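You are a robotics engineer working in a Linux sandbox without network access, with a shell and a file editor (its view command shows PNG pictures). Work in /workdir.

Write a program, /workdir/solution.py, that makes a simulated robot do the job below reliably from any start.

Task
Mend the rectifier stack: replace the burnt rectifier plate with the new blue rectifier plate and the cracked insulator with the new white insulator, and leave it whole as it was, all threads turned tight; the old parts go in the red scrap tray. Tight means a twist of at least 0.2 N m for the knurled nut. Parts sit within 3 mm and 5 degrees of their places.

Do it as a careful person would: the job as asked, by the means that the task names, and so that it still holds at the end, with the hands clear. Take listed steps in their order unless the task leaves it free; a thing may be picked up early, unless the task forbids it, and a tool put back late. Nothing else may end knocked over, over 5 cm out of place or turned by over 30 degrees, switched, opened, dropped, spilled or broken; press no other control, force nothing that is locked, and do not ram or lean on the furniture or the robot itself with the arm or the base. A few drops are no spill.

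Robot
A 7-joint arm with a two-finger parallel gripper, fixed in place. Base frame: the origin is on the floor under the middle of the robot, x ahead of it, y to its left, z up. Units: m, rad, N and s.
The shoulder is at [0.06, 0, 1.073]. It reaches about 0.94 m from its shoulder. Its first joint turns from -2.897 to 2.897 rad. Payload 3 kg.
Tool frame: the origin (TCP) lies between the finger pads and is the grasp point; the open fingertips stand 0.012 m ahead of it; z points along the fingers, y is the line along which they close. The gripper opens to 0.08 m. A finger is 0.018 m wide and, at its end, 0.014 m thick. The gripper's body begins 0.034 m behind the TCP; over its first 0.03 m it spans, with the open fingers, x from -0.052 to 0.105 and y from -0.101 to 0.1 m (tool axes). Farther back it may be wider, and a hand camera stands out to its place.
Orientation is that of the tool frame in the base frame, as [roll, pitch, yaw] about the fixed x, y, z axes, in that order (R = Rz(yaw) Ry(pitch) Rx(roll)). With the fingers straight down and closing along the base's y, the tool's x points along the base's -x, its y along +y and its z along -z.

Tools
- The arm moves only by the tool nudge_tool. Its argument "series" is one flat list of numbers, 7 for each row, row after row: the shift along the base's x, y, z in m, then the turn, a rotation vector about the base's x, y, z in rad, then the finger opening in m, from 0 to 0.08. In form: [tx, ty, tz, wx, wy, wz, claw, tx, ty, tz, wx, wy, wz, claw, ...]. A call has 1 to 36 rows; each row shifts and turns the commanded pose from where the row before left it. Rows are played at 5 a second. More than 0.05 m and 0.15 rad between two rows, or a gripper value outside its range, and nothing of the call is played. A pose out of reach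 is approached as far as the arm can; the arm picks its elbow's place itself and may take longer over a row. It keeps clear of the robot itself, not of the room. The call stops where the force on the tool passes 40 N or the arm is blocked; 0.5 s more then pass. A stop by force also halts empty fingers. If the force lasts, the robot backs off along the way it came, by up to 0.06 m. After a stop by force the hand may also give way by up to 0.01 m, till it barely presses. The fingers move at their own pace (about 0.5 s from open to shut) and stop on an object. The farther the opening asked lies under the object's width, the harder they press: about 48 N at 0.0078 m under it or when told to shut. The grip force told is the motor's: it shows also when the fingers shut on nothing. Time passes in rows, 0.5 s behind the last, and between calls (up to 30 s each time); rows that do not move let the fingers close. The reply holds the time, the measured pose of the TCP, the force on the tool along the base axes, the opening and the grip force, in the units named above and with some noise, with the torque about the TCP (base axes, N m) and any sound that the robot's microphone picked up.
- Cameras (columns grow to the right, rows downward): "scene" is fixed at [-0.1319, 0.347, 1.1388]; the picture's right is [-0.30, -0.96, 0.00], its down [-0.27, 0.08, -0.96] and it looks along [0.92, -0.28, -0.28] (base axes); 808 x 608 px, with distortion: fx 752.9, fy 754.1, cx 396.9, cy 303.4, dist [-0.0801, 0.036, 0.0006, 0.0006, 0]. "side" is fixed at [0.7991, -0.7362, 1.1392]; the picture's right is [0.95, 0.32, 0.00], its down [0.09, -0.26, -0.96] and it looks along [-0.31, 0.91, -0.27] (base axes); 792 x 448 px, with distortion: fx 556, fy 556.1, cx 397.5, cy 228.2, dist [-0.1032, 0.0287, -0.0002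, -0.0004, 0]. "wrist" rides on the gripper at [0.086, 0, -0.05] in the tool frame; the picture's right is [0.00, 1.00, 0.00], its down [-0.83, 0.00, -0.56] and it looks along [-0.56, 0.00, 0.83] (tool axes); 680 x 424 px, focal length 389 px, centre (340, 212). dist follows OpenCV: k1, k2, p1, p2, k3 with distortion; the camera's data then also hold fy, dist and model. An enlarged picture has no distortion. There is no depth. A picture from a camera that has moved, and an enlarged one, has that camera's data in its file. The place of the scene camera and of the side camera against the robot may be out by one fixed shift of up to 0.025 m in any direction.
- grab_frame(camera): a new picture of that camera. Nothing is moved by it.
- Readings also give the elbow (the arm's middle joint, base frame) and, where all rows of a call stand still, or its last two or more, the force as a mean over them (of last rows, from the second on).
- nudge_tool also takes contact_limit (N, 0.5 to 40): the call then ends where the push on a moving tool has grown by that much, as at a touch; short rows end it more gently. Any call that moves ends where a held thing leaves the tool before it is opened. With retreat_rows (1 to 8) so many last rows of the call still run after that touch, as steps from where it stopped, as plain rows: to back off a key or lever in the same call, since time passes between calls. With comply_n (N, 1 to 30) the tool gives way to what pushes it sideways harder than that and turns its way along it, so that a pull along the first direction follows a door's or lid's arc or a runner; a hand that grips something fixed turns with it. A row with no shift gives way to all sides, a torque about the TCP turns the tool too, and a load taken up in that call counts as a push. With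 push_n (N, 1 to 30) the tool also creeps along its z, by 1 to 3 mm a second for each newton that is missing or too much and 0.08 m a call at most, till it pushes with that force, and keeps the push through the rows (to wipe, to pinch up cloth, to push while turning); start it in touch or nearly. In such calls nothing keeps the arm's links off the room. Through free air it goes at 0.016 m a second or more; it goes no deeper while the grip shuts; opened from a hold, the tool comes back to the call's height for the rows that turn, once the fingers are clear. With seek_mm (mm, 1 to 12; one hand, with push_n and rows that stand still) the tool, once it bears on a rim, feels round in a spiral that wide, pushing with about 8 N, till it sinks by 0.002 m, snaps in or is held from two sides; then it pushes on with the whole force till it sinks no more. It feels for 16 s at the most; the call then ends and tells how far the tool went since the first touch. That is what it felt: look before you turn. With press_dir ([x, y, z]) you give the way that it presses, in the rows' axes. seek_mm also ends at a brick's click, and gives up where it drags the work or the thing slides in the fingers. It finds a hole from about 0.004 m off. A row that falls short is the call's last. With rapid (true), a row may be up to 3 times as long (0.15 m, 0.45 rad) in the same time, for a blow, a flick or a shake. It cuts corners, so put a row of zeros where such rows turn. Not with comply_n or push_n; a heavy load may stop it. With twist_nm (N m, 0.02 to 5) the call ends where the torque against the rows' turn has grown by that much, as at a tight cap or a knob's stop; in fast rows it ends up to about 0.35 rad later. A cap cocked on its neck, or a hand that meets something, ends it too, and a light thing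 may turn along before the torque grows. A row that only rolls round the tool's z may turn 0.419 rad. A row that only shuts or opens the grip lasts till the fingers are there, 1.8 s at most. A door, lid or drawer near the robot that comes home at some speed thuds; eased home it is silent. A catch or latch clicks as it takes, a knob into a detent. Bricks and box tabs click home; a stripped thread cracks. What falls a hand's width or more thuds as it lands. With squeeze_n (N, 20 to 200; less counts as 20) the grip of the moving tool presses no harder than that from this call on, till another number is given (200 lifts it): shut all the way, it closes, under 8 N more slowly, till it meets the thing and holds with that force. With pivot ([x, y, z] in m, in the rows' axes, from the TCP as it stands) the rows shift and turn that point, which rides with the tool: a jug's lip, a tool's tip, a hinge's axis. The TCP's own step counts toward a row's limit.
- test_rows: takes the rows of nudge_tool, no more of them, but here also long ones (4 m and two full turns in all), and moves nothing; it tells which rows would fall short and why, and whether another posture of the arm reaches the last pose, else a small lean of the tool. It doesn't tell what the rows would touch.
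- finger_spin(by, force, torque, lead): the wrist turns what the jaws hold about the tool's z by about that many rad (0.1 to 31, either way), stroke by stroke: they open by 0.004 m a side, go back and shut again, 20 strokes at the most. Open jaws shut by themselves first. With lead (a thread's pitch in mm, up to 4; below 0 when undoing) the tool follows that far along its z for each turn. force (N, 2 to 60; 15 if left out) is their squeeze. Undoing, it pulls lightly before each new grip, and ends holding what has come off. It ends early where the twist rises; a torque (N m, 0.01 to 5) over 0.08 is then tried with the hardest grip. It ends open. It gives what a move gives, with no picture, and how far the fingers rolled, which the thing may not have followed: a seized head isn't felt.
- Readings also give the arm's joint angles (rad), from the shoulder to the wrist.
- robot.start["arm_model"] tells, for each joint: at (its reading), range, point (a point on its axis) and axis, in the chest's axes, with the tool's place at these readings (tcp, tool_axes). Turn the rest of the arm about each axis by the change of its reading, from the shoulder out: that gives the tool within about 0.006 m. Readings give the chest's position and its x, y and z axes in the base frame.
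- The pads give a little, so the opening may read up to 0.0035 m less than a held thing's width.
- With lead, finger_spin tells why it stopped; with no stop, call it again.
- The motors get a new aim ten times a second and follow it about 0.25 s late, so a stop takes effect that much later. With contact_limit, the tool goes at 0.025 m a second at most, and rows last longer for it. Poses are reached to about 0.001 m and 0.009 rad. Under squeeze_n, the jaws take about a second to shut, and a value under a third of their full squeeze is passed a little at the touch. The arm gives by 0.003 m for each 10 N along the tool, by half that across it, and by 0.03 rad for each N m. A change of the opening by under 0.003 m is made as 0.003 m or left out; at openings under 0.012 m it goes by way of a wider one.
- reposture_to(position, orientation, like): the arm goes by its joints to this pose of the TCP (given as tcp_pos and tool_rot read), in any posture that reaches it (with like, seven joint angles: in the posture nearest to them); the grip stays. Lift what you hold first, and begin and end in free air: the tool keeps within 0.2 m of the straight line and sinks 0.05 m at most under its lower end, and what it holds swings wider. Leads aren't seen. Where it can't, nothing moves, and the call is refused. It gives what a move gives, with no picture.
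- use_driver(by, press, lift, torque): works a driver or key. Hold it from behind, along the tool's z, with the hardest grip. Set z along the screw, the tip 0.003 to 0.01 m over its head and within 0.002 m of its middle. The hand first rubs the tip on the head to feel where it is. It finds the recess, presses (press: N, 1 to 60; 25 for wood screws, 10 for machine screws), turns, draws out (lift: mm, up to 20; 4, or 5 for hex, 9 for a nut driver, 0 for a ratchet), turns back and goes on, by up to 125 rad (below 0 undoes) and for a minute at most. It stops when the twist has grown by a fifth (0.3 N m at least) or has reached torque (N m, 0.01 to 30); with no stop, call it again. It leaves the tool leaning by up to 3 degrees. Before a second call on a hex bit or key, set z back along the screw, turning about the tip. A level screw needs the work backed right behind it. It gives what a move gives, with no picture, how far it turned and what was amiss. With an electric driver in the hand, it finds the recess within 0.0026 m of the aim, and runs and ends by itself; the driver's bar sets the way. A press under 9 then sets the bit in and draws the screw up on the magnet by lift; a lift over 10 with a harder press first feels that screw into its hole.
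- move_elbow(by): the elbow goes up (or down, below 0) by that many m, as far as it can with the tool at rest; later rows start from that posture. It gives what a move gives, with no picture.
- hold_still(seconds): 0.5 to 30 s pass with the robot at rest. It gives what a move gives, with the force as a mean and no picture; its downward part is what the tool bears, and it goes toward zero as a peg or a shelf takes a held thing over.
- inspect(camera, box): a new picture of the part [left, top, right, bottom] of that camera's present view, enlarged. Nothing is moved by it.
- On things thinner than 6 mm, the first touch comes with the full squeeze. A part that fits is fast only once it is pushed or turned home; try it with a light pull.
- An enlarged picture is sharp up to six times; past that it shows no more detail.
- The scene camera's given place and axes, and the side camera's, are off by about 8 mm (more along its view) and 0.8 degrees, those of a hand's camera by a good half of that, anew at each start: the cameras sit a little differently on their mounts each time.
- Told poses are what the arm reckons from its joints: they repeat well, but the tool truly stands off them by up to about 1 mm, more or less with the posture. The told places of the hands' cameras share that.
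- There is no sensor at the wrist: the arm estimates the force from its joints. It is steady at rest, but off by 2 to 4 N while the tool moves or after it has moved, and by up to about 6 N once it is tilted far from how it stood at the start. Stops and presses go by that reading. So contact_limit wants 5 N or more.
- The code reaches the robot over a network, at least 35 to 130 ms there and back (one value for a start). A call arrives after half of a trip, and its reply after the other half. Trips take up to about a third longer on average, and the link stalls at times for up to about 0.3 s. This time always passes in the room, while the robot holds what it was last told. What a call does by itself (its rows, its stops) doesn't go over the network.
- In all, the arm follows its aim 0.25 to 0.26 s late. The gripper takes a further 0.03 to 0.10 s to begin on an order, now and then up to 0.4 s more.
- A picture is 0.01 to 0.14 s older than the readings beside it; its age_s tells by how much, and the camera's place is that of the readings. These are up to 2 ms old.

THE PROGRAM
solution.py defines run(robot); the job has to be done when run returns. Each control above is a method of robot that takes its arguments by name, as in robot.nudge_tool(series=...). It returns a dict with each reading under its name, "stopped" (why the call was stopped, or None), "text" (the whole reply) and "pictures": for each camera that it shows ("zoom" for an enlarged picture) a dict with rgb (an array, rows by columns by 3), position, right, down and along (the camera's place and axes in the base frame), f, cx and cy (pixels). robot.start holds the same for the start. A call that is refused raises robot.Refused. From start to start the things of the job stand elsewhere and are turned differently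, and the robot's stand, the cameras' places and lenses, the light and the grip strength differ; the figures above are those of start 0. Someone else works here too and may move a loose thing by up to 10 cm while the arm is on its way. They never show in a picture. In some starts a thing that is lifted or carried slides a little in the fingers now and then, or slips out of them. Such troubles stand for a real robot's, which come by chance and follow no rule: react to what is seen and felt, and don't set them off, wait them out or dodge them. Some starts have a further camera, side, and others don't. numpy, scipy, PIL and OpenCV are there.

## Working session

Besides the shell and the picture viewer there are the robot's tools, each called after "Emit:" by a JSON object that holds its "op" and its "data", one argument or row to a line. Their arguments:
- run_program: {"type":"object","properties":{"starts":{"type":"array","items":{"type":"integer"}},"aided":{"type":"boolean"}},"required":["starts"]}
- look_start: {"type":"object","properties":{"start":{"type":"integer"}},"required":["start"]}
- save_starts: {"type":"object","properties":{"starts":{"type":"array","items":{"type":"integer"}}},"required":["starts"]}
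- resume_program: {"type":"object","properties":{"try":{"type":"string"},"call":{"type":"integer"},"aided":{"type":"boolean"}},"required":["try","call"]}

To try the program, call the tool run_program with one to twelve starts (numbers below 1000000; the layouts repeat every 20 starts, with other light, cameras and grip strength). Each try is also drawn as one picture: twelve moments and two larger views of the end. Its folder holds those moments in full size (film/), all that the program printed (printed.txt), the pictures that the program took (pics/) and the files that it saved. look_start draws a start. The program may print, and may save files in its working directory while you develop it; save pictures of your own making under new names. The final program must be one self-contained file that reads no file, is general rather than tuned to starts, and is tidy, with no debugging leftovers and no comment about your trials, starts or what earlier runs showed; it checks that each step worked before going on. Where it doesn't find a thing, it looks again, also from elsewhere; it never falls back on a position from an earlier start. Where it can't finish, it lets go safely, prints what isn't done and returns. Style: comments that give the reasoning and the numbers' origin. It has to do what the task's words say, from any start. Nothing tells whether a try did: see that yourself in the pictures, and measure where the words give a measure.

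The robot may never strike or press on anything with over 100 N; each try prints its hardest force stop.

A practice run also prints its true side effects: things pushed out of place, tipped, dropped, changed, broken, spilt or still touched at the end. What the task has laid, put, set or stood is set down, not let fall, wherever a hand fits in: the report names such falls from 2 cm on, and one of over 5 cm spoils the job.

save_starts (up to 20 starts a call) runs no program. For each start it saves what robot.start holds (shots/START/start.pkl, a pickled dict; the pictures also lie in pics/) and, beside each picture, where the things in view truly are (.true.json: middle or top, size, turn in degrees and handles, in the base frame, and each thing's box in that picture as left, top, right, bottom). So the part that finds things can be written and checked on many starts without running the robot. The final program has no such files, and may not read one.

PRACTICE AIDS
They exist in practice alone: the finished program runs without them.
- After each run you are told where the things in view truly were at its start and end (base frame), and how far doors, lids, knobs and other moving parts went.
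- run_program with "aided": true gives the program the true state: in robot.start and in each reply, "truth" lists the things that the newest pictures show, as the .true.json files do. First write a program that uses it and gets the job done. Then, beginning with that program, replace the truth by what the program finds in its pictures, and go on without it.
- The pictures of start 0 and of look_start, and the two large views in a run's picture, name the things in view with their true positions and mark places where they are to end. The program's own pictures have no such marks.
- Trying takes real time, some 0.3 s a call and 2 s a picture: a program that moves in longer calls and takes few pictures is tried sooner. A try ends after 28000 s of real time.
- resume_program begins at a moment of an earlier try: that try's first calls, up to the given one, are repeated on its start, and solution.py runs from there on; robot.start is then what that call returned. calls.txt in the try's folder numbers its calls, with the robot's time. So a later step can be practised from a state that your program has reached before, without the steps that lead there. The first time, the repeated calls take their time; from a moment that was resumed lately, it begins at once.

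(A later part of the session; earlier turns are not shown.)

```bash
cd /workdir && sed -n 1,420p src/d_job.py
```

```text
# ------------------------------------------------------------------------------------------------
# What is where
# ------------------------------------------------------------------------------------------------

class Bench:
    """Looks at the bench and keeps what it has seen."""

    def __init__(self, robot, arm, camera):
        self.robot, self.arm, self.camera = robot, arm, camera
        teal, brass = (-0.85, 0.47), (0.13, -0.92)
        self.nut = Part("knurled nut", NUT, NUT_TOP, brass)
        self.cracked = Part("cracked insulator", INSULATOR, 111.3 * MM, (-0.04, 0.05))
        self.lug = Part("red terminal lug", SPACER, 103.3 * MM, brass)
        self.plate = Part("upper blue plate", BLUE_PLATE, PLATE_TOPS[2], teal)
        self.spacer = Part("copper spacer", SPACER, 86.3 * MM, (0.46, -0.55))
        self.burnt = Part("burnt plate", BURNT_PLATE, PLATE_TOPS[1], (-0.03, 0.22))
        self.new_plate = Part("new blue plate", BLUE_PLATE, self.burnt.seat, teal, stacked=False)
        self.white = Part("white insulator", INSULATOR, self.cracked.seat, (-0.18, 0.24), stacked=False)
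        self.parts = [self.nut, self.cracked, self.lug, self.plate, self.spacer, self.burnt,
                      self.new_plate, self.white]
        self.stud = None  # where the stud's axis meets the bench top
        self.yaw = None  # the direction from the unit's front to its back
        self.lug_turn = None  # the lug's yaw against the unit's, as it was found
        self.leaflet = None  # a point on it and its normal
        self.tray = None  # its middle and yaw
        self.wood = None  # the bench top's hue
        self.overview = None  # the newest picture of the whole place

    @property
    def clear(self):
        """The TCP's height at which the longest held part, the nut, passes over the stud even after
        it has slid down to the fingertips."""
        return self.stud[2] + STUD_TOP + FINGERTIP + NUT.height + 5 * MM

    def travel(self, pos, yaw, lean=0.0):
        """Goes to a pose at or above the clear height, rising straight up first."""
        if self.arm.pos[2] < self.clear - 3 * MM:
            self.arm.shift(UP * (self.clear - self.arm.pos[2]))
        self.arm.go(self.arm.within_reach(pos, yaw, lean), yaw, lean)

    def look_down_on(self, point, yaw):
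        """A picture centred on point from shoulder height, which is above all on the bench. The
        camera is 0.086 m behind and 0.05 m above the TCP and looks 0.68 m ahead for each m down."""
        height = self.arm.shoulder[2]
        pos = at_height(point + heading(yaw) * (0.086 - 0.68 * (height + 0.05 - point[2])), height)
        if self.stud is None:
            self.arm.go(self.arm.within_reach(pos, yaw), yaw)
        else:
            self.travel(pos, yaw)
        return self.camera.look()

    # ---- The first survey

    def glimpses(self):
        """Wide pictures that may show the stack: the fixed cameras', then a sweep of the hand's."""
        for name in self.robot.start["pictures"]:
            if name != "wrist":
                yield View(self.robot.grab_frame(camera=name)["pictures"][name])
        for bearing in (0.0, 0.8, -0.8):
            self.arm.go(self.arm.shoulder + 0.45 * heading(bearing), bearing)
            yield self.camera.look()

    def survey(self):
        """Finds the unit, the tray and both new parts before anything is taken apart."""
        for glimpse in self.glimpses():
            try:
                views = self.measure_stack(glimpse)
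                break
            except Mishap as mishap:
                print(f"Looking for the stack again: {mishap}.")
        else:
            raise Unfinished("the rectifier stack was not found")
        # The bench top is what most of the ground round the unit shows.
        ground = level_grid(self.stud - 0.08 * heading(self.yaw), 0.13, 5 * MM)
        self.wood = np.median(np.vstack([v.sample(v.tints, ground)[v.shows(ground)] for v in views[:2]]), 0)[:2]
        dbg("wood", self.wood)  #DBG
        self.locate_tray()
        for part in (self.new_plate, self.white):
            self.search(part)

    def measure_stack(self, glimpse):
        """Closes in on the stack from a wide picture, calibrates the hand camera on the way and
        measures the unit. Returns the hand's wide views."""
        guess, likeness = spot_stack(glimpse)
        dbg("glimpse", guess, likeness)  #DBG
        if likeness < 0.4:
            raise Mishap("nothing in the picture looks like it")
        line = glimpse.place, guess
        views, pixels = [], []
        for turn in (-0.2, 0.8):
            view = self.look_down_on(guess, self.arm.bearing(guess) + turn)
            guess, likeness = spot_stack(view, line)
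            dbg("spot", guess, likeness)  #DBG
            if likeness < 0.4:
                raise Mishap("the hand camera does not show it")
            views.append(view)
            pixels.append(view.project(guess))

        def nut_by_sketch():
            plate, miss = meet([v.place for v in views[:2]], [v.rays(p) for v, p in zip(views, pixels)])
            dbg("sketch", plate, miss)  #DBG
            if miss > 0.015:
                raise Mishap("two pictures show it in different places")
            return plate + UP * (NUT_TOP - PLATE_TOPS[-1])

        # Turning the hand shows the mount's sideways error, leaning it the error along the fingers.
        top, close_ups = nut_by_sketch(), []
        for turn, lean in ((2.0, 0.3), (1.2, 0.0), (0.4, -0.35), (-0.5, 0.0)):
            yaw = self.arm.bearing(top) + turn
            pos = top + 0.085 * UP + 0.13 * lean * heading(yaw)
            self.arm.go(self.arm.within_reach(pos, yaw, lean), yaw, lean)
            views.append(self.camera.look())
            close_ups.append(self.camera.zoom(top - 0.015 * UP, 0.05))
        marks = []
        for reach in (0.012, 0.005):
            self.camera.mount, features = calibrate([view.picture for view in views], marks)
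            views, close_ups = ([View(v.picture, self.camera.mount) for v in some] for some in (views, close_ups))
            top, marks = sight_nut(close_ups, top if marks else nut_by_sketch(), reach)
        self.stud = top - NUT_TOP * UP
        self.yaw, unit_match = fit_yaw(views, UNIT, self.stud)
        dbg("unit yaw", np.degrees(self.yaw), unit_match)  #DBG
        self.lug.yaw, tab_match = fit_yaw(close_ups, LUG_TAB, self.stud + self.lug.seat * UP)
        dbg("lug yaw", np.degrees(self.lug.yaw), tab_match)  #DBG
        if min(unit_match, tab_match) < SEEN / 2:  # about half of their edges are hidden in each view
            raise Mishap("it does not show how the unit is turned")
        self.lug_turn = wrap(self.lug.yaw - self.yaw)
        # The leaflet's drawings give most of the features that lie above the bench.
        self.leaflet = find_slope(features[(features[:, 2] > self.stud[2] + 0.01) & (apart(features, top) < 0.35)])
        dbg("leaflet", self.leaflet and (facing(self.yaw) @ self.leaflet[1], (self.stud - self.leaflet[0]) @ self.leaflet[1]))  #DBG
        return views

    # ---- Finding things again

    def vantages(self):
        """Pictures of the place round the unit: from its front, then from further and further aside."""
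        for right, back, turn in ((0, -0.05, 0), (-0.15, -0.03, 0.3), (0.15, -0.03, -0.3), (-0.1, -0.2, 0),
                                  (0.15, -0.2, 0), (-0.05, 0.03, -1.2), (0.05, 0.03, 1.2)):
            view = self.look_down_on(self.stud + [right, back, 0] @ facing(self.yaw), self.yaw + turn)
            if not (right or turn):
                self.overview = view
            yield view

    def locate_tray(self):
        for view in self.vantages():
            tray = find_tray(view, self.stud, self.wood)
            if tray:
                self.tray = tray
                dbg("tray at", self.tray[0], np.degrees(self.tray[1]))  #DBG
                return
        raise Unfinished("the red scrap tray was not found")

    def locate_unit(self, yaw):
        """Looks for the unit after it was moved. Its outline tells the stack from a loose plate."""
        view = self.look_down_on(self.stud, yaw)
        studs = [at_height(fit_level(view, PLATE_RIM, ring, 6 * MM)[0], self.stud[2])
                 for shape, z in itertools.product((PLATE_RIM, BLUE_PLATE), PLATE_TOPS)
                 for ring in find_rings(view, shape, self.stud + z * UP, 0.12)[:4]]
        stud, yaw, match = best((stud, *fit_yaw([view], UNIT, stud)) for stud in (self.stud, *studs))
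        dbg("unit again", stud, yaw, match)  #DBG
        if match > SEEN:
            self.stud, self.yaw = stud, yaw

    def visit_stack(self):
        """Measures the stud's place anew, since the unit stands loose, and returns the close-up.
        From 2 cm beyond the stud and 4.5 cm above it, the camera sees it past any held part."""
        for turn in (None, 0.0, 0.6, -0.6):
            if turn is not None:
                self.locate_unit(self.yaw + turn)
            tip = self.stud + STUD_TOP * UP
            self.travel(tip + 0.02 * heading(self.yaw) + 0.045 * UP, self.yaw)
            view = self.camera.zoom(tip - 0.018 * UP, 0.042)
            axis, match = best(fit_level(view, PLATE_RIM, tip + (z - STUD_TOP) * UP, 0.03) for z in PLATE_TOPS)
            dbg("stack plate", (axis - self.stud) * 1e3, match)  #DBG
            # Stray arcs match a bare rim by up to 0.4, so a weak match only counts where it is expected.
            if match > SEEN and apart(axis, tip) < (8 if match > 0.45 else 2) * MM:
                tip, match = fit_level(view, STUD_END, at_height(axis, tip[2]))
                dbg("stack tip", (tip - self.stud) * 1e3, match)  #DBG
                # A plate has play on the stud, so the stud's own end is the better mark where it shows.
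                tip_shows = not self.nut.stacked and match > SEEN and apart(tip, axis) < MM
                self.stud = at_height(tip if tip_shows else axis, self.stud[2])
                return view
        raise Unfinished("the stack is no longer to be seen")

    def on_stud(self, part, view):
        """The part's top if the close-up shows it on the stud, at its seat or higher, else None.
        The camera looks at a slant, so with the axis known the picture gives the height."""
        aside = np.arange(-0.6, 0.7, 0.3)[:, None] * MM * facing(self.yaw)[0]
        heights = np.arange(part.seat - 2 * MM, STUD_TOP + part.shape.height + MM, 0.25 * MM)
        top, _ = best(best_outline(view, part.shape, self.stud + z * UP + aside) for z in heights)
        top, match = fit_level(view, part.shape, top)
        dbg("on stud", part.name, (top - self.stud - part.seat * UP) * 1e3, match, self.hue(view, part.shape, top))  #DBG
        part.stacked = match > SEEN and apart(top, self.stud) < 1.5 * MM and self.has_colour(part, view, top)
        if part.stacked and part is self.lug:
            part.yaw, _ = fit_yaw([view], LUG_TAB, top)
            dbg("lug yaw", np.degrees(part.yaw), _)  #DBG
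        return top if part.stacked else None

    def hue(self, view, shape, top, axis=UP):
        """The colour of a part, 3 mm inside its rim, against that of the bench."""
        rings = (shape.radius - 3 * MM) * circle(32) - np.linspace(0, shape.rim, 3)[:, None, None] * UP
        return np.median(view.sample(view.tints, top + rings @ tipped(axis).T), (0, 1))[:2] - self.wood

    def has_colour(self, part, view, top, axis=UP):
        return np.linalg.norm(self.hue(view, part.shape, top, axis) - part.hue) < 0.55

    def unclaimed(self, part, view, point):
        """Whether what shows at that point is within the arm's reach and is neither another part, nor
        the unit, nor the leaflet."""
        return (np.linalg.norm(point - self.arm.shoulder) < 0.94
                and all(apart(other.top, point) > 0.012 for other in self.loose(but=part))
                and self.room(np.linspace(point, view.place, 80)[1:], part) > -3 * MM)

    def confirm(self, part, guess, may_have_fallen):
        """How well a close-up from where the hand is shows the part lying near guess (0 if it does
        not); notes how it lies."""
        shape, ground = part.shape, self.ground(guess)
        view = self.camera.zoom(guess, 0.045)
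        guess = view.slide_to(guess, ground + shape.height)
        top, match = fit_level(view, shape, guess, 0.03)
        dbg("confirm", part.name, top, (top - guess) * 1e3, match, self.hue(view, part.shape, top))  #DBG

        def plausible(top, axis):
            return self.has_colour(part, view, top, axis) and self.unclaimed(part, view, top)

        fits = [(top, UP, match)] if match > SEEN and plausible(top, UP) else []
        in_doubt = match < SURE if fits else may_have_fallen
        if in_doubt:
            patch = [*find_colour(view, part.hue, self.wood, guess, 0.04), guess][0]
            top, axis, match = fit_fallen(view, shape, patch, ground)
            dbg("fallen", top, axis, match, self.hue(view, part.shape, top, axis))  #DBG
            if axis[2] < LEVEL and match > 0.45 and plausible(top, axis):  # among so many poses, chance gives 0.4
                fits.append((top, axis, match))
        if not fits:
            return 0.0
        part.top, part.axis, match = best(fits)
        if part is self.lug:
            part.yaw, _ = fit_yaw([view], LUG_TAB, part.top)
            dbg("lug yaw", np.degrees(part.yaw))  #DBG
        return match

    def shows_as_noted(self, part):
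        """Whether a close-up from where the hand is shows the part within 4 mm of its noted place
        and tilted alike; refines the place."""
        top, match = fit_level(self.camera.zoom(part.top, 0.045), part.shape, part.top, 4 * MM, part.axis)
        dbg("last look", part.name, top, (top - part.top) * 1e3, match)  #DBG
        if match < SEEN or apart(top, part.top) > 4 * MM:
            return False
        part.top = top
        return True

    def revisit(self, part, yaw, may_have_fallen=True):
        """Whether the part still lies where it was, as seen from above it at the camera's slant. A
        chance likeness does not outlast a change of viewpoint, so a doubtful one is put to that test."""
        self.travel(at_height(part.top, self.clear), yaw)
        match = self.confirm(part, part.middle, may_have_fallen)
        if match > SURE and not part.fallen:
            return True
        for turn in (0.7, -0.7) if match else ():
            self.travel(at_height(part.top, self.clear), yaw + turn)
            if self.shows_as_noted(part):
                return True
        return False

    def search(self, part):
        """Looks all round the unit for the part lying flat. Only then does it look for a patch of
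        its colour, as a tilted outline is more easily mistaken, say for a corner of the grey unit."""
        centre, tried = self.stud + part.shape.height * UP, []
        for fallen in (False, True):
            for view in self.vantages():
                if fallen:
                    guesses = find_colour(view, part.hue, self.wood, centre, 0.4)[:40]
                else:
                    rings = find_rings(view, part.shape, centre, 0.4)[:40]
                    guesses = [ring for ring in rings if self.has_colour(part, view, ring)]
                guesses = [self.resting(view, guess, part.shape) for guess in guesses]
                # What has misled from three sides makes way for less likely guesses.
                guesses = [guess for guess in guesses if self.unclaimed(part, view, guess)
                           and sum(apart(guess, other) < 0.02 for other in tried) < 3]
                for guess in guesses[:3]:
                    tried.append(guess)
                    if self.confirm(part, guess, fallen):
                        if self.revisit(part, self.arm.yaw):
                            return
                        break  # the hand has left the vantage
            tried.clear()
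        raise Unfinished(f"the {part.name} was not found")

    def lug_error(self):
        """The turn that the lug lacks to point the way it did."""
        return wrap(self.yaw + self.lug_turn - self.lug.yaw)

    def lug_has_turned(self):
        """Whether new looks at it and the unit show it off by over 3 of the task's 5 degrees."""
        close_up = self.visit_stack()
        self.lug.yaw, match = fit_yaw([close_up], LUG_TAB, self.stud + self.lug.seat * UP)
        self.yaw, _ = fit_yaw([self.look_down_on(self.stud, self.yaw)], UNIT, self.stud)
        dbg("final lug yaw", np.degrees(self.lug.yaw), np.degrees(self.yaw), np.degrees(self.lug_error()), match)  #DBG
        return match > SEEN and abs(self.lug_error()) > np.radians(3)

    def not_in_tray(self):
        """Those of the old parts that a new look does not show in the tray."""
        self.locate_tray()
        for part in (self.cracked, self.burnt):
            if not self.revisit(part, self.yaw, part.fallen):
                self.search(part)
            if beside(TRAY_FLOOR, facing(self.tray[1]) @ (part.top - self.tray[0])) > 0:
                yield part

    # ---- Room for the hand

    def loose(self, but=None):
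        return [part for part in self.parts if part.top is not None and part is not but]

    def ground(self, point):
        """The height of what a part at that place lies on."""
        supports = [(self.stud, self.yaw, box) for box in (*UNIT, COIL)] + [(*self.tray, TRAY_FLOOR)]
        return self.stud[2] + max([box[4] for origin, yaw, box in supports
                                   if beside(box, facing(yaw) @ (point - origin)) < 0], default=0.0)

    def resting(self, view, point, shape):
        """The first place on the line of sight to point at which the top of a lying part can be."""
        line = view.slide_to(point, self.stud[2] + shape.height + np.arange(COIL[4], 0, -MM)[:, None])
        return next((place for place in line if place[2] <= self.ground(place) + shape.height), point)

    def obstacles(self, part):
        """What the hand must keep off while it handles the part: origin, yaw and boxes of each."""
        yield self.stud, self.yaw, [*UNIT, COIL] + ([] if part.stacked else [PLATES, TABS, STUD])
        yield *self.tray, TRAY_WALLS
        for other in self.loose(but=part):
            r = other.shape.radius
            if other is self.lug:
                yield other.top, other.yaw, [(-r, r, LUG_SLEEVE[2], r, 0)]
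            else:
                yield other.top, self.tray[1], [(-r, r, -r / 2, r / 2, 0), (-r / 2, r / 2, -r, r, 0),
                                                (-0.8 * r, 0.8 * r, -0.8 * r, 0.8 * r, 0)]

    def room(self, points, part):
        """The least distance from each set of points to the things on the bench. Heights are known
        about four times as well as places, so a gap above a thing counts fourfold."""
        gaps = np.where(points[..., 2] < self.stud[2] - 0.1 * MM, -np.inf, np.inf)
        if self.leaflet:
            gaps = np.minimum(gaps, (points - self.leaflet[0]) @ self.leaflet[1])
        for origin, yaw, boxes in self.obstacles(part):
            local = (points - origin) @ facing(yaw).T
            for box in boxes:
                gaps = np.minimum(gaps, np.maximum(beside(box, local), 4 * (local[..., 2] - box[4])))
        return gaps.min(-1)

    def bare(self, view, spots, radius, sheen=0.0):
        """For each spot, whether the picture shows nothing but bench top within radius of it. sheen
        is how far the hue of a whole spot may be off, as it is when seen against the light."""
        disc = level_grid(np.zeros(3), radius, 4 * MM)
        points = spots[:, None] + disc[apart(disc, 0) <= radius]
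        hues = view.sample(view.tints, points)[..., :2]
        usual = self.wood + np.clip(np.median(hues, 1, keepdims=True) - self.wood, -sheen, sheen)
        return ((np.linalg.norm(hues - usual, axis=-1) < 0.25) & view.shows(points)).mean(1) > 0.98


# ------------------------------------------------------------------------------------------------
# The job
# ------------------------------------------------------------------------------------------------

# The burnt plate's disc lies 47 mm under the stud's end, more than the fingers are long. Leaning by
# 35 degrees takes the palm past the stud.
DEEP_LEAN = 0.61
# Beyond the first of these the camera would meet the bench, and beyond the second the wrist.
LOW_LEAN, HIGH_LEAN = -0.55, 0.84
LEANS = np.arange(-7, 8) / 7 * HIGH_LEAN
RELEASE = 5 * MM  # the fingers open this much to let go; the gripper may leave out less than 3 mm
TWIST = 0.3  # N m: the task's 0.2 and the torque reading's error


def grip_offset(part, yaw, lean):
    """From the top of a part to the TCP that grips it. The fingers' middle line crosses the part's
    axis 2 mm under the rim's upper end (half way along a rim that lies on its side), and their lowest
    corner stays 1 mm above the ground. Taken by the very tips, a fallen part lets the hand lean far."""
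    shape, tilt = part.shape, part.tilt(yaw)
    inset = shape.rim / 2 - (shape.rim / 2 - 2 * MM) * np.cos(tilt)
    depth = min(shape.depth(tilt) - inset * np.cos(tilt) - MM, 10 * MM)
    if part.hub_up:  # then the hub stands for the rim, and the disc for the ground
        inset, depth = shape.height - 2 * MM, shape.height - shape.rim - 3 * MM
    beyond = (depth - TIP_WIDTH / 2 * abs(np.sin(lean))) / np.cos(lean)
    if part.fallen:
        beyond = min(beyond, 4.5 * MM)
    return hand(yaw, lean).apply(UP) * (beyond - FINGERTIP) - np.multiply(part.axis, inset)


class Job:
    """Moves the parts, one after the other."""

    def __init__(self, robot):
        self.arm = Arm(robot)
        self.camera = HandCamera(robot, self.arm)
        self.bench = bench = Bench(robot, self.arm, self.camera)
        self.lean = 0.0  # of the hand, when the part in it is level
        self.held = None  # the top of that part in the tool's axes
        self.failed_grips = []  # yaw and lean of the vain attempts at the present part
        self.moves = [(bench.nut, self.park), (bench.cracked, self.scrap), (bench.lug, self.park),
                      (bench.plate, self.park), (bench.spacer, self.park), (bench.burnt, self.scrap)]
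        self.moves += [(part, self.stack) for part in (bench.new_plate, bench.spacer, bench.plate, bench.lug,
                                                       bench.white, bench.nut)]

    def mend(self):
        if self.bench.stud is None:  #DBG
            self.bench.survey()  #DEDENT
        for _ in range(3):
            while self.moves:
                checkpoint(self)  #DBG
                self.move(*self.moves[0])
                self.moves.pop(0)
            self.moves = self.corrections()
            if not self.moves:
                self.bench.look_down_on(self.bench.stud, self.bench.yaw)  # leaves the hand well clear
                return
        raise Unfinished("things do not stay as they were put")

    def corrections(self):
        """The moves that a last inspection calls for: the tray may have been moved from under a part,
        and the nut may have taken the lug round with it."""
        bench = self.bench
```

```bash
cd /workdir && sed -n 420,800p src/d_job.py
```

```text
        bench = self.bench
        moves = [(part, self.scrap) for part in bench.not_in_tray()]
        if bench.lug_has_turned():
            moves += [(bench.nut, self.park), (bench.white, self.park)]
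            moves += [(part, self.stack) for part in (bench.lug, bench.white, bench.nut)]
        return moves

    def move(self, part, put):
        """Takes the part and puts it somewhere. If it has fallen over, or lies too cramped for the
        upright grip that the stud needs, it is first laid down and taken up anew until it lies right."""
        for _ in range(12):
            try:
                self.pick(part, put)
                if put == self.scrap or (put == self.stack and abs(self.lean) < 0.01):
                    return put(part)
                self.park(part)
                if put == self.park and not part.fallen:
                    return None
            except Mishap as mishap:
                print(f"Trying the {part.name} again: {mishap}.")
                self.free_hand(part)
        raise Unfinished(f"the {part.name} could not be put in its place")

    def free_hand(self, part):
        """After a mishap: a part that is still held is set down, and the hand rises."""
        for _ in range(3):
            if self.arm.held_width and not part.stacked:
                try:
                    self.park(part)
                except Mishap as mishap:
                    print(f"While setting the {part.name} down: {mishap}.")
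        if self.arm.held_width and not part.stacked:
            raise Unfinished(f"the {part.name} could not be set down")
        self.let_go(part)

    def let_go(self, part):
        self.arm.open(max(2 * part.shape.radius, self.arm.reading["grip_width"]) + RELEASE)
        if part.stacked:
            self.arm.feel_to(self.bench.clear, step=5 * MM)
        else:
            self.arm.shift(UP * max(self.bench.clear - self.arm.pos[2], 0), step=0.02)

    def give_up(self):
        """Says what is left to do, and lowers a part that is still held onto whatever is below it."""
        for part, put in self.moves:
            print(f"Not done: {put.__name__} the {part.name}.")
        print("Not done: the last inspection.")
        if self.arm.held_width:
            with suppress(Mishap):
                self.arm.feel_to(self.bench.stud[2], step=5 * MM)
            self.let_go(self.moves[0][0])

    # ---- Taking a part

    def find(self, part):
        """The part's top: where it was last seen, else on the stud, else anywhere round the unit."""
        bench = self.bench
        if part.top is None:
            top = bench.on_stud(part, bench.visit_stack())
            if part.stacked:
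                return top
        elif bench.revisit(part, bench.yaw, part.fallen):
            return part.top
        bench.search(part)
        self.failed_grips.clear()
        return part.top

    def grip_pose(self, part, top, wanted_lean):
        """The hand's yaw, lean and opening for gripping the part, or None. The merit of a pose is
        counted in millimetres of room round the hand, of which 12 are plenty."""
        if part is self.bench.lug:  # further round, or where it stands on edge, the fingers would meet its tab
            yaws = [(part.yaw + turn, abs(turn)) for turn in np.linspace(-0.55, 0.55, 23) if not part.on_edge]
        elif abs(part.axis[2]) < LEVEL:  # they close along its level diameter, or turn it that way
            yaws = [(part.tipped_to + side + turn, 30 * abs(turn))
                    for side in (0, np.pi) for turn in np.linspace(-0.6, 0.6, 9)]
        else:
            yaws = [(self.bench.yaw + turn, abs(turn)) for turn in np.linspace(-np.pi, np.pi, 49)]
        low_lean = -HIGH_LEAN if part.hub_up else LOW_LEAN  # stood on edge, a plate keeps the camera high
        options = []
        for spare, lean in itertools.product((12, 5), [wanted_lean] if part.stacked else LEANS):
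            opening = part.width + spare * MM
            for yaw, cost in yaws:
                pos = top + grip_offset(part, yaw, lean)
                room = self.bench.room(self.arm.body(pos, yaw, lean, opening), part) / MM
                if room > -3 and self.arm.reaches(pos, yaw, lean):  # places are known to about 3 mm
                    level = wrap(lean - part.tilt(yaw))
                    cost += 12 * abs(level - wanted_lean) + 4 * (abs(level - wanted_lean) > 0.01)
                    cost += 60 * abs(level - np.clip(level, low_lean, HIGH_LEAN))  # it cannot be set down level
                    cost += 40 * sum(abs(wrap(yaw - y)) + abs(lean - tried) < 0.5 for y, tried in self.failed_grips)
                    cost += 100 * (room < 1)  # the last resort, as the fingers may touch something
                    options.append((yaw, lean, opening, min(room, 12) + spare - cost))
        dbg("grip pose", part.name, options and (wrap(best(options)[0] - self.bench.yaw), best(options)[1:]))  #DBG
        return best(options)[:3] if options else None

    def topple(self, part):
        """Tips over a part that stands on edge, towards the side with more room. The shut fingers
        stroke along its axis, 3 mm under its crest, and on for twice the 6 mm at which it falls."""
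        arm, bench, shape = self.arm, self.bench, part.shape
        crest = part.middle + (shape.radius - 3 * MM + FINGERTIP) * UP
        options = []
        for side, turn in itertools.product((-1, 1), np.radians(range(0, 360, 30))):
            way, yaw = side * heading(part.tipped_to), part.tipped_to + turn
            # The side of the fingertips that goes first; a corner serves less well.
            leading = np.sign((facing(yaw) @ way).round(2)) * (TIP_THICKNESS, TIP_WIDTH / 2, 0) @ facing(yaw)
            stroke = crest - leading + np.outer([-6 * MM, 12 * MM], way) - shape.height / 2 * way
            for_hand = min(bench.room(arm.body(stroke, yaw, 0.0, 0.0), part).min(), 5 * MM)
            for_part = min(bench.room(part.middle + shape.radius * (way + circle(12)), part), 0.05)
            if for_hand > 0 and arm.reaches(stroke, yaw, 0.0).all():
                options.append((*stroke, yaw, for_hand + for_part - 0.1 * apart(leading, 0)))
        if not options:
            raise Unfinished(f"the hand cannot get at the {part.name}")
        start, end, yaw, _ = best(options)
        arm.claw = 0.0
        bench.travel(at_height(start, bench.clear), yaw)
        arm.descend(start + 4 * MM * UP)
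        arm.feel_to(start[2], over=start)
        arm.shift(end - start, 2 * MM, contact_limit=2 * TOUCH)
        arm.shift(0.02 * UP)

    def pick(self, part, put):
        """Grips the part; one that is on the stud is unscrewed if need be and drawn off it."""
        arm, bench = self.arm, self.bench
        if put == self.scrap:
            bench.locate_tray()
        top = self.find(part)
        deep = part.stacked and top[2] + grip_offset(part, 0.0, 0.0)[2] + PALM < bench.stud[2] + STUD_TOP - 2 * MM
        pose = self.grip_pose(part, top, DEEP_LEAN if deep else 0.0)
        if pose is None and part.on_edge:
            self.topple(part)
            raise Mishap("it had to be tipped over first")
        if pose is None:
            raise Unfinished(f"the hand cannot get at the {part.name}")
        yaw, lean, arm.claw = pose
        self.failed_grips.append((yaw, lean))  # until it has worked
        offset = grip_offset(part, yaw, lean)
        bench.travel(at_height(top + offset, bench.clear + (0.01 if part.stacked else 0)), yaw, lean)
        if not part.stacked:
            # A last look from close by, in case it was moved while the arm was on its way.
            arm.descend(top + offset + 0.045 * UP)
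            # If it showed from above a second time and again does not from here, it is only hidden.
            if not bench.shows_as_noted(part) and len(self.failed_grips) == 1:
                raise Mishap("it does not show where it was")
            top = part.top
        pos = top + offset
        arm.centre(pos, MM)
        arm.descend(pos + 4 * MM * UP, step=3 * MM)
        arm.feel_to(pos[2], over=pos)
        if arm.pos[2] > pos[2] + 2.5 * MM:
            raise Mishap("something is in the fingers' way")
        arm.centre(pos, 0.6 * MM)
        if part is bench.nut and part.stacked:
            self.unscrew()
            top = arm.pos - offset
        arm.grip(part.width)
        self.held, self.lean = arm.rot.inv().apply(top - arm.pos), wrap(lean - part.tilt(yaw))
        part.top, part.axis = None, UP
        self.failed_grips.clear()
        if part.stacked and not arm.feel_to(bench.clear, step=5 * MM):
            raise Mishap("it jams on the stud")
        part.stacked = False

    def check_hold(self, part):
        """Measures how the part lies in the fingers. Its height is known best from the grip; only
        where the picture disagrees with that has it slid, and height and tilt are fitted too."""
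        arm = self.arm
        guess = arm.pos + arm.rot.apply(self.held)
        view = self.camera.zoom(guess, 0.034 if part is self.bench.lug else 0.024)
        top, match = fit_level(view, part.shape, guess, 3 * MM)
        free_top, tilt, free_match = fit_held(view, part.shape, guess, arm.rot.apply([0, 1, 0]))
        dbg("in hand", part.name, facing(arm.yaw) @ (top - guess) * 1e3, match, facing(arm.yaw) @ (free_top - guess) * 1e3, "tilt", np.degrees(tilt), free_match)  #DBG
        if abs((top - guess) @ heading(arm.yaw)) > 1.2 * MM or match < max(SEEN, free_match - 0.12):
            if free_match < SEEN or np.linalg.norm(free_top - guess) > 8 * MM or abs(tilt) > 0.1:
                raise Mishap("it has shifted in the fingers")
            top, self.lean = free_top, arm.lean - tilt
        self.held = arm.rot.inv().apply(top - arm.pos)
        if part is self.bench.lug:
            part.yaw, _ = fit_yaw([view], LUG_TAB, top)
            dbg("lug yaw in hand", np.degrees(wrap(part.yaw - arm.yaw)), _)  #DBG

    # ---- Laying a part aside

    def landing(self, part, yaw, lean):
        """From the spot that the held part is set down on to the TCP."""
        return part.shape.depth(lean - self.lean) * UP - hand(yaw, lean).apply(self.held)

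    def room_at(self, part, spots, yaw, lean, opening):
        """The room round the hand and the held part at each of the spots; none where it is too far."""
        places = spots + self.landing(part, yaw, lean)
        foot = np.vstack([share * part.shape.radius * circle(24) for share in (0.5, 1)])
        room = np.full(len(spots), -np.inf)
        near = self.arm.reaches(places, yaw, lean)
        if near.any():
            points = np.hstack([self.arm.body(places[near], yaw, lean, opening), spots[near, None] + foot])
            room[near] = self.bench.room(points, part)
        return room

    def set_down(self, part, spot, yaw, lean):
        """Lowers the held part until it bears, lets go and looks whether it lies there."""
        arm = self.arm
        pos = spot + self.landing(part, yaw, lean)
        self.bench.travel(at_height(pos, self.bench.clear), yaw, lean)
        arm.descend(pos + 0.025 * UP)
        if arm.feel_to(pos[2] + 6 * MM, over=pos, step=3 * MM):
            arm.feel_to(pos[2] - 4 * MM, step=MM)
        if arm.pos[2] > pos[2] + FINGERTIP:  # more than it can have slid down in the fingers
            raise Mishap("something is in the way under it")
        part.top = spot + part.shape.height * UP
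        self.let_go(part)
        if not self.bench.revisit(part, self.bench.yaw):
            raise Mishap("it does not lie where it was set down")

    def park(self, part):
        """Sets the part down on bare bench near the unit, with room to take it up again."""
        arm, bench = self.arm, self.bench
        radius = max(part.shape.radius, -LUG_SLEEVE[2] if part is bench.lug else 0) + 0.015
        leans = [lean for lean in (self.lean, *np.linspace(-HIGH_LEAN, HIGH_LEAN))
                 if abs(lean) <= HIGH_LEAN
                 and (self.landing(part, 0, lean) + hand(0, lean).apply(hand_points(0)))[:, 2].min() > 0]
        lean = min(leans, key=lambda lean: abs(lean - self.lean), default=0.0)
        grid = level_grid(bench.stud, 0.3, 0.01)
        spots = grid.reshape(-1, 3)
        untaken = bench.room(spots[:, None] + radius * circle(24), part) > 0.012
        for view in itertools.chain([bench.overview], bench.vantages()):
            free = untaken & bench.bare(view, spots, radius + 0.01)
            # The best spot is near the stud and has 3 cm more of bare bench all round it.
            spare = 0.01 * distance_transform_edt(free.reshape(grid.shape[:2])).ravel()
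            merit = 2 * np.minimum(spare, 0.03) - apart(spots, bench.stud)
            free &= arm.spans(spots, hand(0))
            for yaw in bench.yaw + np.radians(sorted(range(-180, 180, 45), key=abs)):
                roomy = self.room_at(part, spots[free], yaw, lean, 2 * part.shape.radius + 12 * MM) > 0.012
                if roomy.any():
                    spot, _ = best(zip(spots[free][roomy], merit[free][roomy]))
                    dbg("park", part.name, facing(bench.yaw) @ (spot - bench.stud), roomy.sum(), yaw - bench.yaw, lean, self.lean)  #DBG
                    bench.travel(at_height(spot, bench.clear), yaw)
                    if bench.bare(self.camera.look(), spot[None], radius, sheen=0.2)[0]:
                        return self.set_down(part, spot, yaw, lean)
                    free &= apart(spots, spot) > radius
        raise Unfinished(f"there is no free place for the {part.name}")

    def tray_place(self, part):
        """The spot in the tray and the hand's yaw and lean with the most room (10 mm are plenty). A
        leaning hand reaches further; the part then touches down with its edge and settles flat."""
        bench, radius = self.bench, part.shape.radius
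        middle, tray_yaw = bench.tray
        spots = level_grid(TRAY_FLOOR[4] * UP, TRAY_FLOOR[3], 5 * MM).reshape(-1, 3)
        spots = spots[beside(TRAY_FLOOR, spots) < -radius - 5 * MM]
        if bench.burnt.stacked:  # the insulator leaves the middle to the plate
            merit = 0.3 * abs(spots[:, 1])
        else:  # in a cramped tray, the fingers may have to stop at the height of the other part
            spots = np.vstack([spots, spots + 10 * MM * UP])
            merit = -0.5 * spots[:, 2]
        spots = middle + spots @ facing(tray_yaw)
        free = np.min([apart(spots, other.top) - other.shape.radius for other in bench.loose()], 0) - radius
        leans = np.unique(np.clip(self.lean + 0.2 * np.arange(-3, 4), LOW_LEAN, HIGH_LEAN))
        options = []
        for turn, lean in itertools.product(np.radians(range(-180, 180, 15)), leans):
            room = np.minimum(self.room_at(part, spots, bench.yaw + turn, lean, 2 * radius + RELEASE), free)
            score = np.minimum(room, 10 * MM) + merit - 8 * MM * abs(lean - self.lean) - 0.3 * MM * abs(turn)
            options += [(spots[i], bench.yaw + turn, lean, score[i]) for i in np.flatnonzero(room > MM)]
        if not options:
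            raise Mishap("the hand finds no room in the tray")
        dbg("tray place", part.name, facing(bench.yaw) @ (best(options)[0] - middle) * 1e3, wrap(best(options)[1] - bench.yaw), best(options)[2:])  #DBG
        return best(options)[:3]

    def scrap(self, part):
        self.set_down(part, *self.tray_place(part))

    # ---- Building the stack

    def stack(self, part):
        """Lines the held part up with the stud, puts it on and looks whether it sits in its place."""
        arm, bench = self.arm, self.bench
        bench.visit_stack()
        for _ in range(2):
            self.check_hold(part)
            yaw = arm.yaw + bench.lug_error() if part is bench.lug else bench.yaw
            seated = bench.stud + part.seat * UP - hand(yaw, self.lean).apply(self.held)  # the TCP's place
            if abs(wrap(yaw - arm.yaw)) < 0.05:
                break
            arm.go(arm.pos, yaw, self.lean)
        # The TCP's heights with the part's foot at the stud's two steps.
        at_tip = seated[2] + STUD_TOP - part.seat + part.shape.height
        at_sleeve = at_tip - STUD_END.height
        arm.go(at_height(seated, at_tip + 12 * MM), yaw, self.lean)
        if not arm.feel_to(at_tip + 2 * MM, over=seated, stage=5 * MM):
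            raise Mishap("it meets the stud too early")
        if part is bench.nut:
            self.screw_on(seated)
        else:
            self.slide_on(seated, at_sleeve)
        part.stacked = True
        self.let_go(part)
        top = bench.on_stud(part, bench.visit_stack())
        if top is None or top[2] > bench.stud[2] + part.seat + 1.8 * MM:
            raise Mishap("it does not sit in its place")
        if part is bench.lug and abs(bench.lug_error()) > np.radians(2.5):
            raise Mishap("its tab does not point the way it did")

    def slide_on(self, seated, at_sleeve):
        """Lowers the held part over the thread and the sleeve, feeling for the bore where it catches,
        until it bears or the palm is just over the stud's end. The lowest plate slides the rest."""
        arm = self.arm
        lowest = max(seated[2] - 3 * MM, self.bench.stud[2] + STUD_TOP - PALM + MM)
        arm.feel_to(at_sleeve + 1.5 * MM, over=seated, stage=4.4 * MM)
        arm.centre(seated, 0.45 * MM)
        if not arm.feel_to(at_sleeve - 4 * MM):
            self.camera.zoom(arm.pos, 0.024)  #DBG
            arm.play([np.zeros(6)] * 3, push_n=6, seek_mm=2)
            if arm.pos[2] > at_sleeve - 1.5 * MM:
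                raise Mishap("it does not go onto the stud")
        if arm.pos[2] > lowest + 7 * MM:
            arm.feel_to(lowest + 6 * MM, step=3 * MM)
        arm.feel_to(lowest)

    # ---- The nut

    def unscrew(self):
        """Turns the nut off; the fingers only stay shut once it has come off its thread."""
        start, turned = self.arm.pos[2], 0.0
        while turned < 1.5 * NUT_TURNS * TURN:
            turned += max(self.arm.spin(start + turned / TURN * PITCH, -2 * TURN), 1.0)
            if self.arm.reading["grip_width"] < 2 * NUT.radius + MM:
                return
        raise Mishap("it does not come off its thread")

    def screw_on(self, seated):
        """Sets the nut on the stud's end, where its plain hub holds it, and turns it tight. The last
        stretches are short, as fingers that slip round it for long walk the loose unit away."""
        arm, nut = self.arm, self.bench.nut
        started = seated[2] + NUT_TURNS * PITCH + 2.5 * MM
        arm.centre(seated, 0.45 * MM)
        arm.feel_to(seated[2], step=MM)
        if arm.pos[2] > started:
            arm.play([np.zeros(6)] * 3, push_n=6, seek_mm=2)
            if arm.pos[2] > started:
                raise Mishap("it does not go onto the stud")
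        nut.stacked = True
        home = self.bench.stud[2] + nut.seat + grip_offset(nut, 0.0, 0.0)[2]
        if seated[2] > home + 2 * MM:  # it has slid, and the twist wants the whole knurl between the pads
            arm.open(2 * NUT.radius + RELEASE)
        dbg("nut left", (arm.pos[2] - seated[2]) * 1e3)  #DBG
        left, reached = NUT_TURNS * TURN, 0
        while reached < 2:  # tight is the full twist twice running
            if left < -1.5 * TURN:
                raise Mishap(f"it does not take a twist of {TWIST} N m")
            stretch = np.clip(left - TURN / 4, TURN / 3, 2 * TURN)
            left -= max(arm.spin(home + max(left, 0) / TURN * PITCH, stretch, torque=TWIST), 1.0)
            reached = reached + 1 if "torque asked" in (arm.reading["stopped"] or "") else 0
            truth(self, "nut", "red t")  #DBG


def run(robot):
    job = Job(robot)
    try:
        job.mend()
        print("The stack is mended and both old parts lie in the scrap tray.")
    except (Unfinished, Mishap, robot.Refused) as trouble:
        print(f"Stopped: {trouble}.")
        job.give_up()
```

```bash
cd /workdir && cat src/a_head.py; cat build.py; cat src/dbg.py; cat t37.py t40.py
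```

```text
"""Mend the rectifier stack.

The stack is taken apart down to the burnt plate; the old parts go into the scrap tray and the good
ones onto bare bench. Then it is built up again with the new parts and the nut is turned tight.
Every part is looked for just before it is gripped and looked at again after it is let go, so a
part that was moved or has slipped is found and fetched anew.

Lengths are in metres and angles in radians, except in tables that are marked as millimetres.
"""
import itertools
from contextlib import suppress
from dataclasses import dataclass
from functools import cache, cached_property

import cv2
import numpy as np
from scipy.ndimage import distance_transform_edt, map_coordinates
from scipy.optimize import least_squares, minimize
from scipy.spatial.transform import Rotation

MM = 1e-3
TURN = 2 * np.pi
UP = np.array([0.0, 0.0, 1.0])
LEVEL = np.cos(np.radians(8))  # a part that seems tilted by less than this lies flat


class Mishap(Exception):
    """A step went wrong in a way that another attempt may put right."""


class Unfinished(Exception):
    """The job cannot go on."""


# ------------------------------------------------------------------------------------------------
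# The things of the job. Their sizes and colours are measured in enlarged pictures of them.
# ------------------------------------------------------------------------------------------------

class Shape:
    """A round thing. Its profile runs from the bore over the top, down the rim and back underneath,
    as pairs of radius and height (0 at the top) in millimetres; each inner corner shows as a circle."""

    def __init__(self, *profile):
        self.profile = np.array(profile) * MM
        radii, heights = self.profile.T
        self.radius, self.height = radii.max(), -heights.min()
        self.rim = -heights[radii > self.radius - MM].min()  # the height of its widest stretch
        self.hub = radii[heights < -self.rim].max(initial=0.0)  # the radius of what is under that
        self.circles = [r for r, z in self.profile[1:-1] if z > -MM]

    def depth(self, tilt):
        """How far its lowest point lies under the middle of its top when it is tilted that much."""
        return (self.profile @ [abs(np.sin(tilt)), -np.cos(tilt)]).max()


def disc(radius, height, chamfer, painted=(), bore=4.35):
    """The profile of a chamfered ring as far as the foot of its rim."""
    top = [(r, 0) for r in (bore + chamfer, *painted, radius - chamfer)]
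    return [(bore, -height), (bore, -chamfer), *top, (radius, -chamfer), (radius, chamfer - height),
            (radius - chamfer, -height)]


NUT = Shape((3.35, -10), (3.35, 0), (11.6, 0), (12.3, -0.7), (12.3, -9.3), (11.6, -10),
            (7.7, -10), (7.7, -14.5), (7.2, -15), (4, -15), (3.35, -14.3), (3.35, -10))
STUD_END = Shape((0, 0), (1.95, 0), (3, -1.05), (3, -12))  # the bare thread over the sleeve
INSULATOR = Shape(*disc(15, 8, 0.5))
SPACER = Shape(*disc(11, 8, 0.5))  # the lug's ring has the same shape
BLUE_PLATE = Shape(*disc(27, 2, 0.3, painted=(11.2, 20)), (11, -2), (11, -9), (4.35, -9), (4.35, -8))
BURNT_PLATE = Shape(*disc(27, 2, 0.3), *BLUE_PLATE.profile[-4:] / MM)
# What shows of a plate with parts on top of it. It serves as a gauge, so it is measured to 0.1 mm.
PLATE_RIM = Shape(*disc(27.1, 2, 0.3)[2:])

# Heights over the bench.
NUT_TOP = 126.5 * MM
STUD_TOP = 124.3 * MM
PLATE_TOPS = np.array([61.3, 78.3, 95.3]) * MM  # the plates that can be the uppermost one
PITCH = 1.0 * MM  # M6
NUT_TURNS = 6.5  # from the start of its thread to its seat

# Boxes round the stud, as seen from the unit's front: left, right, front, back, top.
UNIT_BASE = np.array([-120, 40.5, -47, 47, 18]) * MM
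TRANSFORMER = np.array([-116, -56.5, -35.7, 35.7, 53.5]) * MM
COIL = np.array([-106, -66, -26, 26, 70]) * MM
PLATES = np.array([-27, 27, -27, 27, 112]) * MM
TABS = np.array([-8, 8, -38, 0, 101]) * MM
STUD = np.array([-12, 12, -12, 12, 127]) * MM  # with the nut
# The lug's tab, likewise round the top of its ring.
LUG_SLEEVE = np.array([-4.4, 4.4, -36.8, -23, -2.7]) * MM
LUG_NECK = np.array([-3, 3, -23, -11, -3.4]) * MM
# The boxes whose top edges show how the unit and the lug are turned.
UNIT, LUG_TAB = (UNIT_BASE, TRANSFORMER), (LUG_SLEEVE, LUG_NECK)
# The tray's floor and walls round its middle; it is long from front to back.
TRAY_FLOOR = np.array([-47, 47, -77, 77, 4]) * MM
TRAY_WALLS = np.array([[-50, -47, -80, 80, 28], [47, 50, -80, 80, 28],
                       [-50, 50, -80, -77, 28], [-50, 50, 77, 80, 28]]) * MM


@dataclass(eq=False)
class Part:
    name: str
    shape: Shape
    seat: float  # height of its top over the bench when it sits in the stack
    hue: tuple  # log red/green and log blue/green, less those of the bench top
    stacked: bool = True  # whether it is on the stud
    top: np.ndarray = None  # middle of its top face where it lies loose and is known
    axis: tuple = (0, 0, 1)  # the way that face is turned
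    yaw: float = None  # the lug only: the direction from its tab to its ring

    @property
    def fallen(self):
        return self.axis[2] < 1

    @property
    def on_edge(self):
        return abs(self.axis[2]) < 0.7

    @property
    def middle(self):
        return self.top - np.multiply(self.axis, self.shape.height / 2)

    @property
    def hub_up(self):
        """Whether it is a plate that lies on its face, too thin to be taken by the rim."""
        return self.axis[2] < -0.9 and self.shape.rim < 3 * MM

    @property
    def width(self):
        """Between the fingers."""
        return 2 * (self.shape.hub if self.hub_up else self.shape.radius)

    @property
    def tipped_to(self):
        return np.arctan2(self.axis[1], self.axis[0])

    def tilt(self, yaw):
        """How far it is tipped over towards yaw."""
        return np.arctan2(heading(yaw) @ self.axis, self.axis[2])


# ------------------------------------------------------------------------------------------------
# Geometry
# ------------------------------------------------------------------------------------------------

def unit(vectors):
    return vectors / np.linalg.norm(vectors, axis=-1, keepdims=True)


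def wrap(angle):
    return (angle + np.pi) % (2 * np.pi) - np.pi


def heading(yaw):
    """The level direction(s) at that angle from the base's x."""
    return np.stack([np.cos(yaw), np.sin(yaw), np.zeros_like(yaw)], -1)


def facing(yaw):
    """Rows: right, back and up for someone who looks towards yaw."""
    return np.array([heading(yaw - np.pi / 2), heading(yaw), UP])


def circle(count):
    return heading(np.arange(count) * TURN / count)


def tipped(axis):
    """A rotation matrix that takes the vertical to axis."""
    return Rotation.from_euler("ZY", [np.arctan2(axis[1], axis[0]), np.arccos(axis[2])]).as_matrix()


def at_height(point, z):
    return np.array([point[0], point[1], z])


def apart(a, b):
    """Distance as seen from above."""
    return np.linalg.norm((a - b)[..., :2], axis=-1)


def level_grid(centre, reach, cell):
    steps = np.arange(-round(reach / cell), round(reach / cell) + 1) * cell
    x, y = np.meshgrid(steps, steps)
    return centre + np.stack([x, y, np.zeros_like(x)], -1)


def beside(box, points):
    """How far points, in the box's axes, lie outside its footprint (negative inside)."""
    x, y = points[..., 0], points[..., 1]
    return np.maximum(np.maximum(box[0] - x, x - box[1]), np.maximum(box[2] - y, y - box[3]))


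def meet(origins, directions):
    """The point nearest to all of these lines of sight, and the distance of the worst one."""
    across = np.array([np.eye(3) - np.outer(d, d) for d in unit(np.array(directions))])
    point = np.linalg.lstsq(across.sum(0), np.einsum("nij,nj->i", across, origins), rcond=None)[0]
    return point, np.linalg.norm(np.einsum("nij,nj->ni", across, point - origins), axis=1).max()


def hand(yaw, lean=0.0):
    """Fingers down and the camera looking towards yaw; a positive lean lifts the camera's side."""
    return Rotation.from_euler("ZY", [yaw, np.pi + lean])


"""build.py final | dev [left=N] [state=run:call]"""
import sys,base64,zlib,glob,re
src=''.join(open(f).read() for f in sorted(glob.glob('/workdir/src/[a-e]_*.py')))
opt=dict(a.split('=') for a in sys.argv[2:])
if sys.argv[1]=='final':
    out=[]
    for l in src.split('\n'):
        if l.endswith('#DBG'): continue
        if l.endswith('#DEDENT'): l=l[4:-len('  #DEDENT')]
        out.append(l)
    src='\n'.join(out)
else:
    src+=open('/workdir/src/dbg.py').read()
    st,call='',0
    if 'state' in opt:
        run,call=opt['state'].split(':'); st=base64.b64encode(zlib.compress(open(f'/workdir/runs/{run}/state_{call}.pkl','rb').read())).decode()
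    src+=f"_MINUTES={opt.get('min',85)}\n_LEFT={opt.get('left',-1)}\n_CALL={call}\n_STATE={st!r}\n"
if 'exp' in opt: src+=open(opt['exp']).read()
open(opt.get('out','/workdir/solution.py'),'w').write(src)
compile(src,'s','exec'); print(len(src.split('\n')),'lines')


# ---- development only
import time as _time, pickle as _pickle, base64 as _b64, zlib as _zlib, io as _io
_T0 = _time.time()
_LOG = None
_print = print
def print(*a, flush=False):
    if _LOG: _print(*a, file=_LOG, flush=True)
    if not (_LOG and flush): _print(*a)
cv2.setNumThreads(1)
def _f(x):
    if isinstance(x, (float, np.floating)): return ('%.4f' if abs(x) < 1.2 else '%.2f') % x
    if isinstance(x, np.ndarray) and x.ndim == 1: return '[' + ' '.join(('%.4f' if abs(x).max() < 1.2 else '%.2f') % v for v in x) + ']'
    if isinstance(x, (list, tuple, np.ndarray)): return '[' + ' '.join(_f(v) for v in x) + ']'
    return str(x)
def dbg(*a): print('  #', *[_f(x) for x in a], flush=True)
class _Log:
    def __init__(s, robot): s.r = robot; s.n = 0; s.start = robot.start; s.Refused = robot.Refused; s.aided = 'truth' in robot.start
    def __getattr__(s, name):
        def call(**k):
            if _time.time() - _T0 > 60 * _MINUTES: raise _Stop
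            r = getattr(s.r, name)(**k); s.n += 1
            if name in ('inspect', 'grab_frame') and 'truth' in r:
                import json; open('truth.jsonl', 'a').write(json.dumps([s.n, r['truth']], default=lambda o: np.asarray(o).tolist()) + '\n')
            if name == 'finger_spin':
                k = {'by': round(k['by'], 1)}
                if 'fingers rolled' not in r: print('KEYS', list(r)); r['fingers rolled'] = float(r['text'].split('fingers rolled:')[1].split()[0])
            if 'tcp_pos' in r:
                rows = np.reshape(k.pop('series', np.zeros(7)), (-1, 7)); d = rows.sum(0)
                extra = [l[:150] for l in r['text'].split('\n') if l.split(':')[0] not in ('t', 'tcp_pos', 'tool_rot', 'force', 'torque', 'grip_width', 'finger_force', 'joint angles', 'elbow', 'chest position', 'chest axes', "joints allow a turn about the tool's z of", 'mean force')]
                extra = ' | '.join(extra).replace('the force on the tool changed by as much as was asked', 'TOUCH').split('; the commanded')[0]
                print('>%d t%.0f/%.0f %dr d(%.1f %.1f %.1f) w%.2f %s-> (%.1f %.1f %.1f) r(%.3f %.3f %.3f) F(%.0f %.0f %.1f) T%.2f g%.1f/%.0f %s' % (
                    s.n, r['t'], _time.time() - _T0, len(rows), *(d[:3] * 1e3), d[5], ''.join('%s=%s ' % (a[:5], b) for a, b in k.items()), *(np.array(r['tcp_pos']) * 1e3),
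                    wrap(r['tool_rot'][0] - np.pi), *r['tool_rot'][1:], *r['force'], r['torque'][2], r['grip_width'] * 1e3, r['finger_force'], extra), flush=True)
            else: print('>%d %s' % (s.n, name), flush=True)
            return r
        return call
def truth(job, *names):
    if job.arm.robot.aided:
        T = job.arm.robot.grab_frame(camera='scene')['truth']; T = T['things'] if isinstance(T, dict) else T
        dbg('TRUE', [(t['name'], t.get('centre'), t.get('yaw'), t.get('tilt')) for t in T if any(n in t['name'] for n in names)])
class _P(_pickle.Pickler):
    def persistent_id(s, o):
        if isinstance(o, _Log): return 'robot'
        for k, v in globals().items():
            if v is o and (isinstance(o, Shape) or (isinstance(o, type) and o.__module__ == __name__)): return k
class _U(_pickle.Unpickler):
    def persistent_load(s, k): return s.robot if k == 'robot' else globals()[k]
class _Stop(Exception): pass
def checkpoint(job):
    n = job.arm.robot.n
    for k in ('tints', 'edges'): job.bench.overview.__dict__.pop(k, None)
    b = _io.BytesIO(); _P(b).dump((job.arm, job.camera, job.bench, [(p, m.__name__) for p, m in job.moves]))
    open('state_%d.pkl' % n, 'wb').write(b.getvalue())
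    print('=== call', n, [(p.name, m.__name__) for p, m in job.moves[:1]], flush=True)
    if len(job.moves) <= _LEFT: raise _Stop
_run = run
def run(robot):
    global _LOG
    _LOG = open('log.txt', 'w')
    robot = _Log(robot)
    if _STATE:
        u = _U(_io.BytesIO(_zlib.decompress(_b64.b64decode(_STATE)))); u.robot = robot; st = u.load(); robot.n = _CALL
        robot.start = dict(robot.start)
        def init(job, robot):
            job.arm, job.camera, job.bench, moves = st; job.lean = 0.0; job.failed_grips = []
            job.moves = [(p, getattr(job, m)) for p, m in moves]
        Job.__init__ = init
    try: _run(robot)
    except _Stop: print('STOP')
import re,sys,numpy as np
np.set_printoptions(precision=1,suppress=True,linewidth=200)
def nums(s): return np.array(re.findall(r'-?\d+\.?\d*',s),float)
for run in sys.argv[1:]:
    L=open(f'runs/{run}/log.txt').read().split('\n'); prev=None; seq=[]; out=[]
    for l in L:
        g=re.search(r'-> \(([^)]*)\) r\(([^)]*)\)',l)
        if g:
            p=np.append(nums(g[1]),nums(g[2])[:2]*1e3)
            if ' by=' in l:
                if not seq: seq=[prev]
                seq.append(p)
            prev=p
        g=re.search(r'stack plate \[(.*?)\]',l)
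        if g and seq:
            d=seq[-1]-seq[0]; out.append('n%d hand(%4.1f %4.1f %4.1f) tilt %2.0f unit(%4.1f %4.1f)'%(len(seq)-1,*d[:3],np.hypot(*seq[-1][3:]),*nums(g[1])[:2])); seq=[]
        g=re.search(r'final lug yaw (\S+) (\S+) (\S+)',l)
        if g: out.append('lug %.1f unit %.1f err %.1f'%tuple(map(float,g.groups())))
    print(run[9:],' | '.join(out))
import re,sys,numpy as np
np.set_printoptions(precision=1,suppress=True,linewidth=200)
def nums(s): return np.array(re.findall(r'-?\d+\.?\d*',s),float)
for run in sys.argv[1:]:
    L=[l for l in open(f'runs/{run}/log.txt').read().split('\n') if '-> (' in l]
    up=[];dn=[];st=0
    for l in L:
        d=nums(re.search(r' d\((.*?)\)',l)[1]); F=nums(re.search(r' F\((.*?)\)',l)[1])
        if 'conta' in l and d[2]>8: up.append(F[2]); st+='TOUCH' in l
        if 'conta' in l and d[2]<-15 and 'TOUCH' not in l: dn.append(F[2])
    print(run[9:],'up',np.array(up),'stops',st,'down %.1f sd %.1f max %.1f'%(np.mean(dn),np.std(dn),max(dn)))
```

```bash
cd /workdir && python build.py dev min=200
```

```text
1680 lines
```

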